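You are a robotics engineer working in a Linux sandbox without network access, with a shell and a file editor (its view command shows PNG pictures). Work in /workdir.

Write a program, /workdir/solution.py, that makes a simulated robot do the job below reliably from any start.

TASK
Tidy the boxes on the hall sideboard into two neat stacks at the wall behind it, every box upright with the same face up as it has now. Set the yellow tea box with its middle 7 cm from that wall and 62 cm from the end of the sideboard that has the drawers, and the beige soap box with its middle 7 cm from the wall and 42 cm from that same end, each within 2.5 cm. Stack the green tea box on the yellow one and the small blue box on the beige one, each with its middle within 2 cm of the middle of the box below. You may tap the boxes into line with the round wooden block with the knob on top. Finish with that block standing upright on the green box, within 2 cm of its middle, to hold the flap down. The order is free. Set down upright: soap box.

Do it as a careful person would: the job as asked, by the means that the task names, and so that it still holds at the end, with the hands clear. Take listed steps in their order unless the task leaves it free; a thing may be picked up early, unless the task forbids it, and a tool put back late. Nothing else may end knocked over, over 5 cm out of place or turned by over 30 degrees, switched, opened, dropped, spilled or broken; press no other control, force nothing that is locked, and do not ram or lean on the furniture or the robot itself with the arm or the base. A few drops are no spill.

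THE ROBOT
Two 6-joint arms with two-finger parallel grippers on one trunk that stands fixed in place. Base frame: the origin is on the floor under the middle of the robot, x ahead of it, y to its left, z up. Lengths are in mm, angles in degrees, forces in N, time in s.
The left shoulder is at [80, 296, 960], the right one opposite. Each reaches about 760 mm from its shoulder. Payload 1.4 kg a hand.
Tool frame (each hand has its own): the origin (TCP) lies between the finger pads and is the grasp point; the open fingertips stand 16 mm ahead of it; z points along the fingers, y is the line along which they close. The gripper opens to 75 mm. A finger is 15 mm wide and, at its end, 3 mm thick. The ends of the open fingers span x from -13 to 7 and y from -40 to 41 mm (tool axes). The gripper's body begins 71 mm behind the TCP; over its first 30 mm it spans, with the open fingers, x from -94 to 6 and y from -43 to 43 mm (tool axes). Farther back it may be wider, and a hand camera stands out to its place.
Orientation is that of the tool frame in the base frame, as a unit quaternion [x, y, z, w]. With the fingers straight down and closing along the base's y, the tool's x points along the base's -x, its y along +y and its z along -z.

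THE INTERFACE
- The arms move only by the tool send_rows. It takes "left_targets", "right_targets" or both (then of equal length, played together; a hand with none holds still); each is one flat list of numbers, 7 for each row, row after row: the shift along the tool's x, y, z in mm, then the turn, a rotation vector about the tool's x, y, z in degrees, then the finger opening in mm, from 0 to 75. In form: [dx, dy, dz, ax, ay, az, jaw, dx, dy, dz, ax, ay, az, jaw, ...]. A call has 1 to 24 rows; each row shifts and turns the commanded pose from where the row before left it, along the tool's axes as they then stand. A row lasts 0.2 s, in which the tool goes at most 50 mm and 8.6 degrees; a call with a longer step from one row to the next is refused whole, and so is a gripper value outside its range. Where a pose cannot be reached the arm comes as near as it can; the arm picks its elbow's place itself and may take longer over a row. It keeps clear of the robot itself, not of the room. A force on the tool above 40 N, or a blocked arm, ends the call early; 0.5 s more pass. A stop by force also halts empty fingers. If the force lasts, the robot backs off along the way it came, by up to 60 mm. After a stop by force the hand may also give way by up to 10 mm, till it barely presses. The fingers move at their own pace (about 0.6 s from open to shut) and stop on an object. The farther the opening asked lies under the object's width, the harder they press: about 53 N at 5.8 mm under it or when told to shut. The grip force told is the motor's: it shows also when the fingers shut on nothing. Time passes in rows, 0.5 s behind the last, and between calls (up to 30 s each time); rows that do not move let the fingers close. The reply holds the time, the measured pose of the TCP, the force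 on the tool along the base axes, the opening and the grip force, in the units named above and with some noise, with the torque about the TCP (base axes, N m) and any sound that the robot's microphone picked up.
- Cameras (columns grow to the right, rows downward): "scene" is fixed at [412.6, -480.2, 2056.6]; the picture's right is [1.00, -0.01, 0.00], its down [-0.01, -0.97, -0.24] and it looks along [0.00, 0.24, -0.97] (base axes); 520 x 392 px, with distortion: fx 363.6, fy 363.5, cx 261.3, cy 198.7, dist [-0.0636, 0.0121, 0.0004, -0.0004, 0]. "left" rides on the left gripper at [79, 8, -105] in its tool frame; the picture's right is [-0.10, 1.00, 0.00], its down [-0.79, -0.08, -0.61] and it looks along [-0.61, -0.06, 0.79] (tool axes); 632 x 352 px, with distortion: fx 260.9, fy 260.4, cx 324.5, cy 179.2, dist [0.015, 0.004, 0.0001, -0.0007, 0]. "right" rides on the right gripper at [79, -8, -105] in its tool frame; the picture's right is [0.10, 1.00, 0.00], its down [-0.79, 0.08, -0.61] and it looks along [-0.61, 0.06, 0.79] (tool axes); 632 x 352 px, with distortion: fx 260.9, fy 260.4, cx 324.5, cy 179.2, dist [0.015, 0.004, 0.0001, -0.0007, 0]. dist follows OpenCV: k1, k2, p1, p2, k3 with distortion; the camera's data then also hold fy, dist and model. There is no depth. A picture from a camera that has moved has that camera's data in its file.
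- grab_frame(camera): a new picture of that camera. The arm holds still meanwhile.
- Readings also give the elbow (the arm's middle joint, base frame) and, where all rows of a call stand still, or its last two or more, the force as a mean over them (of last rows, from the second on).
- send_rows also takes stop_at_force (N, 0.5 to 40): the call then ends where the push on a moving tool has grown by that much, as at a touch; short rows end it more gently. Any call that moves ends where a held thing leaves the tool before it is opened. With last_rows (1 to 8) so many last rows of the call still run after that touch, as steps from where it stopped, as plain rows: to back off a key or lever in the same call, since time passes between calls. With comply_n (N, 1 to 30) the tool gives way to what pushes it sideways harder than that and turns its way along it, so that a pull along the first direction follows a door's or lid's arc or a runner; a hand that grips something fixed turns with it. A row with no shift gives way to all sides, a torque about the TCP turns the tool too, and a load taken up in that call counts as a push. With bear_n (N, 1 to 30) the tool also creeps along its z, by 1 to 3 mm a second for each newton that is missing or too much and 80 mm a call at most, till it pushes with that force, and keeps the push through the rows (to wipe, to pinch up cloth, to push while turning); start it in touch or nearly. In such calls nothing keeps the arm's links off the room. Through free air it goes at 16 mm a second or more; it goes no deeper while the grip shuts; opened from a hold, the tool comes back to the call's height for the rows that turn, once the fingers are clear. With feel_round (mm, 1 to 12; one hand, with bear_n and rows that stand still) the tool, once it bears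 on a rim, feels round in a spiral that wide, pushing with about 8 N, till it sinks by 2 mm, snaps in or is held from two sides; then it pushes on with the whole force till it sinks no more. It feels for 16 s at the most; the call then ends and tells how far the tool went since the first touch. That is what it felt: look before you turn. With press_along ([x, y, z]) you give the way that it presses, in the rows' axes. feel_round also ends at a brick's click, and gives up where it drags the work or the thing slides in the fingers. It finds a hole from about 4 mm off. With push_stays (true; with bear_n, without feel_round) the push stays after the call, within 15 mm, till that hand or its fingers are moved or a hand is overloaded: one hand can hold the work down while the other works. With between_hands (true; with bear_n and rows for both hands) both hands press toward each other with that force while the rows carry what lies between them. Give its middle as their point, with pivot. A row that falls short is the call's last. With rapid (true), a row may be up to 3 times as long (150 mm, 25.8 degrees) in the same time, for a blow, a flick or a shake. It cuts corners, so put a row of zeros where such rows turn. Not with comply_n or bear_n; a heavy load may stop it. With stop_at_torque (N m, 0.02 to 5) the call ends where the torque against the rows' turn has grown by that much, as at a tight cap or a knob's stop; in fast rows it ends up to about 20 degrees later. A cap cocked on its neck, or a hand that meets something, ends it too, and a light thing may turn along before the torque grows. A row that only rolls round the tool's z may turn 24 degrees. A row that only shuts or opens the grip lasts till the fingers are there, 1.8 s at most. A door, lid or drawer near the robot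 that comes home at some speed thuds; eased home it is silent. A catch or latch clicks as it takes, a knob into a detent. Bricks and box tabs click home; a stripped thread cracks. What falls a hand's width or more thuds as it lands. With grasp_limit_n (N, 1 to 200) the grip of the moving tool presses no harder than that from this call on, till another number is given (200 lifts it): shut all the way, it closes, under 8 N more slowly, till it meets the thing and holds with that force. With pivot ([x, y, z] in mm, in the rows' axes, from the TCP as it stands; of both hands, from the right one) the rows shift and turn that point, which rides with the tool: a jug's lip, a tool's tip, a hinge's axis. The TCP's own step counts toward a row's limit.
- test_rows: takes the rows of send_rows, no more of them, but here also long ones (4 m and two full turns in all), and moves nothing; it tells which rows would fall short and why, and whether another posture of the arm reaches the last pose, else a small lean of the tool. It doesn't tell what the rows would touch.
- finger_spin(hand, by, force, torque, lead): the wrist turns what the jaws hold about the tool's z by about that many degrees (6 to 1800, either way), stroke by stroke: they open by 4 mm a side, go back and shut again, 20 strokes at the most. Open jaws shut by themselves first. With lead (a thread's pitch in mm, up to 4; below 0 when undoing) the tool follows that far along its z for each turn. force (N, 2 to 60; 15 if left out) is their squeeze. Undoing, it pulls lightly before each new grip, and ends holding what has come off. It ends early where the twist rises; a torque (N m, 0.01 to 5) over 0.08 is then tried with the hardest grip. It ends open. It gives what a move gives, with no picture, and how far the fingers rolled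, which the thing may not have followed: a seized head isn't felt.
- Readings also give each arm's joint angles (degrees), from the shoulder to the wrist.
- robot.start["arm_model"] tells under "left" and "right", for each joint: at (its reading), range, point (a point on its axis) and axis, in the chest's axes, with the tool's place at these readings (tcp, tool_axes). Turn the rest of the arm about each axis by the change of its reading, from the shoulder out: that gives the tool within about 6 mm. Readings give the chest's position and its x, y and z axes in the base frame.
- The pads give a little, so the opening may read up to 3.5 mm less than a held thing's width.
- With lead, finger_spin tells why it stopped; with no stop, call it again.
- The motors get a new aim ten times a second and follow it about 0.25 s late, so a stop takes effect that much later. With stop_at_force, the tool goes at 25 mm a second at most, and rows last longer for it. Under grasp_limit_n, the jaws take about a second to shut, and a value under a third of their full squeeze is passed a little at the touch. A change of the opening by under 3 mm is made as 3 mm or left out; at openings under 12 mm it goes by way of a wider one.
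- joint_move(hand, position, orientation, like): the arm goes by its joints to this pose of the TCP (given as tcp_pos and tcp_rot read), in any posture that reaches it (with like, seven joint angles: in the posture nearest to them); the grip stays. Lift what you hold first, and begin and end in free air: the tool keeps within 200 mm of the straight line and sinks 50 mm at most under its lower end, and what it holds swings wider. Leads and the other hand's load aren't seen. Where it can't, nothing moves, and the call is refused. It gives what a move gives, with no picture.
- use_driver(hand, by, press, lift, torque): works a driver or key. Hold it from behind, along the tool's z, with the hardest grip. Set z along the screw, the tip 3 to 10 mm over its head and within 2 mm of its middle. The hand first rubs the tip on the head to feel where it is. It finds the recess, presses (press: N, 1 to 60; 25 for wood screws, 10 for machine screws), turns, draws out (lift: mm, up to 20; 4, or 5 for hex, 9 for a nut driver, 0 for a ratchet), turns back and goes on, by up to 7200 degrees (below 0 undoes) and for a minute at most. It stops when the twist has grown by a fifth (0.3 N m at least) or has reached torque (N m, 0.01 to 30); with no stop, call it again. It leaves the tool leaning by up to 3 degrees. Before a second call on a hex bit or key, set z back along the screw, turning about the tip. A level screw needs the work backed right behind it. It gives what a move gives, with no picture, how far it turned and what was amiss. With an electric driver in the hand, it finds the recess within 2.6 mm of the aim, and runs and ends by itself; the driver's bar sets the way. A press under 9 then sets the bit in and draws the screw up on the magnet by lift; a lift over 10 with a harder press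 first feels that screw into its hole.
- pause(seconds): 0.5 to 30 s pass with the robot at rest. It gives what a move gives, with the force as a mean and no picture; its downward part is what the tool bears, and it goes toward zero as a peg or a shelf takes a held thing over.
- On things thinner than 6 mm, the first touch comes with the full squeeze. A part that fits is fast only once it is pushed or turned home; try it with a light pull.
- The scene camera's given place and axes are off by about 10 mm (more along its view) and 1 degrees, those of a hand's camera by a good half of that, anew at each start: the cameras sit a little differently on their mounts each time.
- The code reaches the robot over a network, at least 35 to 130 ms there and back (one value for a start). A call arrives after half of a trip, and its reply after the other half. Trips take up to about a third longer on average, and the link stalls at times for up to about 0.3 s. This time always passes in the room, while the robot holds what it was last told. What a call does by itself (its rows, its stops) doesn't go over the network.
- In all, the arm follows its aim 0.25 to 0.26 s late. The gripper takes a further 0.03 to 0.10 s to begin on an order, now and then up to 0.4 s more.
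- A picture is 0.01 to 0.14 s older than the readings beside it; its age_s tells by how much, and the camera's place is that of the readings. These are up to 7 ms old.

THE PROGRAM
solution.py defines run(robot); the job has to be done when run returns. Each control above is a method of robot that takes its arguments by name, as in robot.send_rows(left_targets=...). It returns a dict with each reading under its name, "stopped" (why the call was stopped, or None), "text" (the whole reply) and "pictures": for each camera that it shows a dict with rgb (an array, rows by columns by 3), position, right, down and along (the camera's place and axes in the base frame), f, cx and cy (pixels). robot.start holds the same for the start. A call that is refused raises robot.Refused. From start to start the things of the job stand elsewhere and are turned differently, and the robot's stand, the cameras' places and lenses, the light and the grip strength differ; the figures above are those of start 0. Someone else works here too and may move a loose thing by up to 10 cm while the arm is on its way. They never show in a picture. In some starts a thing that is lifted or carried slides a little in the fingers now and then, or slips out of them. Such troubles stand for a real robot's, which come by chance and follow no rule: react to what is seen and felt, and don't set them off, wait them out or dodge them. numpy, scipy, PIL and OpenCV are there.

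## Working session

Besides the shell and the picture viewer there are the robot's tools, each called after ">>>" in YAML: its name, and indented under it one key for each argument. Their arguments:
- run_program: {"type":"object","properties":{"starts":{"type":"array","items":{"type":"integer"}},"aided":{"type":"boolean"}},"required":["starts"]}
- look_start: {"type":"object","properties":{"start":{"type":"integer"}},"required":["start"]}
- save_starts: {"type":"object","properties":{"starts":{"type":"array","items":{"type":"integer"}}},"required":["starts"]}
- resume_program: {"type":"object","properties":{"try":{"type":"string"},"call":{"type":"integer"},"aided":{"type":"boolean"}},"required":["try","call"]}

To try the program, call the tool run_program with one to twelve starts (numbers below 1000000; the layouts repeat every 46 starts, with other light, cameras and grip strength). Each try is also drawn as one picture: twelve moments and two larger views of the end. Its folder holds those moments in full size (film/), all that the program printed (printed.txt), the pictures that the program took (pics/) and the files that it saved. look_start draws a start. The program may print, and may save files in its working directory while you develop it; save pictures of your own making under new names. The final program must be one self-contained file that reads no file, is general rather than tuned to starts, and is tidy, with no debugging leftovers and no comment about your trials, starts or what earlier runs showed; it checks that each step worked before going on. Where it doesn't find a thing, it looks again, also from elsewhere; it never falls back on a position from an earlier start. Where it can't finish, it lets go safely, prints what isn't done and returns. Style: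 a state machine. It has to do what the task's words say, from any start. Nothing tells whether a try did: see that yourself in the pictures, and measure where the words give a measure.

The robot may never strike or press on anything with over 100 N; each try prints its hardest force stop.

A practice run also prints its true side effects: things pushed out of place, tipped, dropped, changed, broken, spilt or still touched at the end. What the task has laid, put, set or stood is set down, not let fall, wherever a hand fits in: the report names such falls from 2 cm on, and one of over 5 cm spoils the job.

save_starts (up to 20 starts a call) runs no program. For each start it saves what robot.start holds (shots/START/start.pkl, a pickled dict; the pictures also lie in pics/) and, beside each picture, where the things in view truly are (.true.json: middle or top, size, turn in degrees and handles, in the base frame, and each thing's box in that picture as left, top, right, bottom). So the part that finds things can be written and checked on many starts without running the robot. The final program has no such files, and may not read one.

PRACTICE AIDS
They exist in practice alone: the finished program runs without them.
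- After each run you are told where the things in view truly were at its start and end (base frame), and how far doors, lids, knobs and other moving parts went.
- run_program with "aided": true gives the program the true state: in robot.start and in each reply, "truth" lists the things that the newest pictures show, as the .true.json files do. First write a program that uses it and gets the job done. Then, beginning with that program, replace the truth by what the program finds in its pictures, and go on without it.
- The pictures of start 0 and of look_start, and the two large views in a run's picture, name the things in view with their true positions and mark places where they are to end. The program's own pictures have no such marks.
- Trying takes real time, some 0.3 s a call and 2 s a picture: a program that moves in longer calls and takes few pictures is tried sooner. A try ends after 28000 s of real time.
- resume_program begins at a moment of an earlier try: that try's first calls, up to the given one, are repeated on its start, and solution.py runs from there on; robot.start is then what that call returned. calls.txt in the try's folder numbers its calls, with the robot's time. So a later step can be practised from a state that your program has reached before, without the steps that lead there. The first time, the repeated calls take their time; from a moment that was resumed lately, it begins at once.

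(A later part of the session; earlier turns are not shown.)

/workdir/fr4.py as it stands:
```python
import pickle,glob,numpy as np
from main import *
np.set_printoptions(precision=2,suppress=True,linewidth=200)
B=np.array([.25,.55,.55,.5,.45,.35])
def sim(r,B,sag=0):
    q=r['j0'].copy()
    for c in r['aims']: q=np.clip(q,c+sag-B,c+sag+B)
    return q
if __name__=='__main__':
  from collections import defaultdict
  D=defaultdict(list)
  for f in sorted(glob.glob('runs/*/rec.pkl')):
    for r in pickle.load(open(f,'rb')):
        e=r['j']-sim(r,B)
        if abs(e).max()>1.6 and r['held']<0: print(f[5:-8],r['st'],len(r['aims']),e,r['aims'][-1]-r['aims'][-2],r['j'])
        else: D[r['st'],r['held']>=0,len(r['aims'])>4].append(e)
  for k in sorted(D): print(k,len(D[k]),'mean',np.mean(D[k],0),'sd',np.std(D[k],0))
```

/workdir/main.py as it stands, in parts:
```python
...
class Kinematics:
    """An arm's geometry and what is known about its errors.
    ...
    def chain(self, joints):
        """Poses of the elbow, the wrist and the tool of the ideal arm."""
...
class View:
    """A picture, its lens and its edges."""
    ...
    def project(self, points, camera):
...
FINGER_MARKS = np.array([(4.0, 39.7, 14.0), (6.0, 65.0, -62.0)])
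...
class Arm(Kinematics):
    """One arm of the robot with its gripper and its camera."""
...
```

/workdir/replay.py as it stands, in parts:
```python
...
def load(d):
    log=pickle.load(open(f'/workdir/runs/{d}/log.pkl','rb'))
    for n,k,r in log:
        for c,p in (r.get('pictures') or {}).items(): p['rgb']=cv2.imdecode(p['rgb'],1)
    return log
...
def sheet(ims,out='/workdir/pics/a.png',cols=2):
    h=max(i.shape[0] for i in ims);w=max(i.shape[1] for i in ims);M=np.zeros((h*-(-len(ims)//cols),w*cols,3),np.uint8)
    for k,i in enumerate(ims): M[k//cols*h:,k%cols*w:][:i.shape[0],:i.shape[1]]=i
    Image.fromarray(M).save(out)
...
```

```bash
cd /workdir && python - <<'E'
import pickle,numpy as np
np.set_printoptions(precision=1,suppress=True,linewidth=200)
rec=pickle.load(open('/workdir/runs/010_start7/rec.pkl','rb'))
r=[r for r in rec if r['arm']=='left' and r['st']=='carry'][0]
print(r['aims'][::2])
from replay import *
log=load('010_start7')
for i in (31,32):
    print(log[i][2]['left_joint angles'],log[i][2]['clock'],log[i][2]['stopped'],[l for l in log[i][2]['text'].split('\n') if l[:4] not in('left','righ','ches','cloc','trut')])
print(r['aims'][23])
for j in log[0][2]['arm_model']['left']['joints'] if 'joints' in log[0][2]['arm_model']['left'] else log[0][2]['arm_model']['left']: print(j)
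E
```

```text
[[ -3.7  31.1  69.2  75.9  55.  -78.1]
 [ -3.2  34.2  64.1  81.3  55.6 -84.3]
 [ -2.7  37.4  58.6  86.8  56.5 -90.4]
 [ -2.3  39.9  54.3  90.9  57.4 -94.8]
 [ -3.   35.   62.4  85.1  57.3 -89.9]
 [ -3.9  29.2  71.3  78.4  57.4 -83.3]
 [ -4.8  24.   79.   72.4  57.9 -76.8]
 [ -5.6  19.2  85.8  67.1  58.7 -70.3]
 [ -6.5  14.7  91.9  62.3  59.8 -64. ]
 [ -7.3  10.5  97.3  58.1  61.2 -57.8]
 [ -8.2   6.5 102.2  54.4  62.9 -51.8]
 [ -8.3   6.3 102.5  52.8  64.  -48.5]
 [ -8.   10.   98.7  50.2  66.5 -41.7]
 [ -7.7  13.8  94.4  48.2  69.3 -35. ]
 [ -7.4  17.9  89.3  47.   72.4 -28.6]
 [ -7.   22.4  83.5  46.7  75.6 -22.5]
 [ -6.7  27.3  76.6  47.4  79.1 -16.4]
 [ -6.4  32.9  68.3  49.2  82.6 -10.6]
 [ -6.1  37.6  60.7  51.6  85.3  -6.3]]
[-7.7, 6.1, 0.0, 103.9, 49.7, 65.7, -43.1] 51.1 None []
[-6.6, 35.2, 0.0, 65.0, 49.4, 85.5, -5.4] 54.4 None []
[ -8.2   8.1 100.7  51.4  65.2 -45.1]
at
range
point
axis
slides
tcp
tool_axes
```

```bash
cd /workdir && cat > fr5.py <<'E'
import pickle,glob,numpy as np
from main import *
from fr4 import sim,B
np.set_printoptions(precision=2,suppress=True,linewidth=200)
from collections import defaultdict
D=defaultdict(list)
for f in sorted(glob.glob('runs/*/rec.pkl')):
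    for r in pickle.load(open(f,'rb')):
        if r['st']!='carry' or 'start7' in f and r['arm']=='left' or len(r['aims'])<5: continue
        K=Kinematics(r['arm'],np.eye(4))
        z0=K.chain(r['j'])[2][2,3];lev=np.array([(z0-K.chain(r['j']+.01*u)[2][2,3])/np.radians(.01) for u in np.eye(6)])/1000
        A=np.vstack([r['c0'],r['aims']]);s=np.zeros(6)
        for d in np.diff(A,axis=0): s=np.clip(s+d/.8,-1,1)
        e=r['j']-r['c']+B*s
        D[r['held']].append((e[1:4],lev[1:4],r['z']))
for k in sorted(D):
    e=np.array([d[0] for d in D[k]]);l=np.array([d[1] for d in D[k]]);c=(e*l).sum(0)/(l*l).sum(0)
    print(k,len(e),'deg/m',c,'sd',(e-c*l).std(0),'lever',l.mean(0),'z',np.round([d[2] for d in D[k]]))
E
python fr5.py; python - <<'E'
import pickle
s=pickle.load(open('/workdir/shots/0/start.pkl','rb'));print(s['arm_model']['left']['range'])
E
```

```text
0 6 deg/m [ 1.15  1.62 12.14] sd [0.62 0.61 1.29] lever [0.61 0.4  0.15] z [896. 895. 894. 893. 875. 902.]
1 14 deg/m [-0.07  1.01  1.22] sd [0.26 0.45 0.49] lever [0.52 0.41 0.17] z [905. 966. 968. 966. 970. 903. 966. 972. 902. 968. 971. 906. 967. 970.]
2 6 deg/m [-0.38  1.49  2.34] sd [0.17 0.66 0.37] lever [0.6  0.41 0.16] z [906. 907. 907. 908. 908. 914.]
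3 16 deg/m [-0.06  1.24  2.74] sd [0.25 0.56 0.5 ] lever [0.51 0.4  0.15] z [907. 977. 982. 912. 971. 995. 901. 966. 993. 910. 982. 975. 977. 982. 966. 998.]
4 13 deg/m [0.54 1.11 7.03] sd [0.31 0.61 0.47] lever [0.55 0.45 0.21] z [1042. 1060. 1040. 1053. 1040. 1053. 1040. 1055. 1044. 1055.  902. 1040. 1064.]
[[-148.0, 173.0], [-88.0, 118.0], [0.0, 0.0], [2.0, 175.0], [-88.0, 88.0], [2.0, 178.0], [-118.0, 118.0]]
```

```bash
cd /workdir && cat > ff.py <<'E'
from replay import *
np.set_printoptions(precision=1,suppress=True,linewidth=200)
ims=[]
for d in ['009_start6','010_start0','010_start2','010_start7','010_start13','010_start38']:
    log=load(d)
    for name in ('left','right'):
        class R: start=log[0][2]
        a=Arm(R,name)
        pic=[r['pictures'][name] for n,k,r in log if n=='grab_frame' and k['camera']==name][0]
        view=View(pic);self=a
        marks = np.vstack([FINGER_MARKS * (1, -1, 1), FINGER_MARKS])
        exp=view.project(marks, a.mount)
        dark = view.light < 0.55 * np.median(view.light[view.rows // 2:])
        _, labels = cv2.connectedComponents(cv2.morphologyEx(dark.astype(np.uint8), cv2.MORPH_OPEN, np.ones((3, 3))))
        seen = []
        for side in (-1, 1):
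            column, row = view.project(np.array([6, side * 48, -35]), self.mount).astype(int)
            pixels = np.argwhere(labels == labels[row, column])[:, ::-1]
            pixels = pixels[abs(pixels - (column, row)).max(1) < 110]
            outward = side * pixels[:, 0]
            near = pixels[abs(pixels[:, 0] - column) < 75]
            seen += [near[near[:, 1] < near[:, 1].min() + 5].mean(0), pixels[outward > outward.max() - 4].mean(0)]
        print(d,name,(np.array(seen)-exp).ravel())
        im=pic['rgb'].copy()
        for p in exp: cv2.circle(im,tuple(p.astype(int)),3,(0,255,255),1)
        for p in seen: cv2.circle(im,tuple(p.astype(int)),3,(255,0,255),1)
        ims.append(im)
sheet(ims[:2]+ims[6:8])
E
python ff.py
```

```text
009_start6 left [-50.6 -40.6 -22.5 -69.6   3.3   5.2   0.8  34.5]
009_start6 right [ -2.    4.7  12.2  20.1  50.8 -40.5  19.3 -71.1]
010_start0 left [-11.9   2.2  -9.5   2.4  52.6 -45.1   8.2 -63.7]
010_start0 right [  1.4   4.4  29.3  13.1  50.5 -40.4  19.7 -70.5]
010_start2 left [-51.4 -41.1 -21.6 -70.6  -2.1   4.2 -14.9  25. ]
010_start2 right [ -6.2 -15.8  -8.9  -0.2  -4.  -16.8 -14.1 -29.5]
010_start7 left [ -4.5  11.7  10.9   9.   50.7 -45.4   9.2 -64.1]
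010_start7 right [ 2.2  3.5 -2.2 42.1  4.8  3.5  4.  10.2]
010_start13 left [-50.7 -40.7 -21.5 -69.7  -2.    7.8 -24.1  26. ]
010_start13 right [  9.   -4.7  40.5   0.5  -2.5  -7.1 -30.7 -28.8]
010_start38 left [  5.9 -11.1  27.  -25.4   2.4 -10.3  -0.9   4. ]
010_start38 right [ -5.1   5.2  -6.9  34.8  -7.7   3.8 -26.8   0.3]
```

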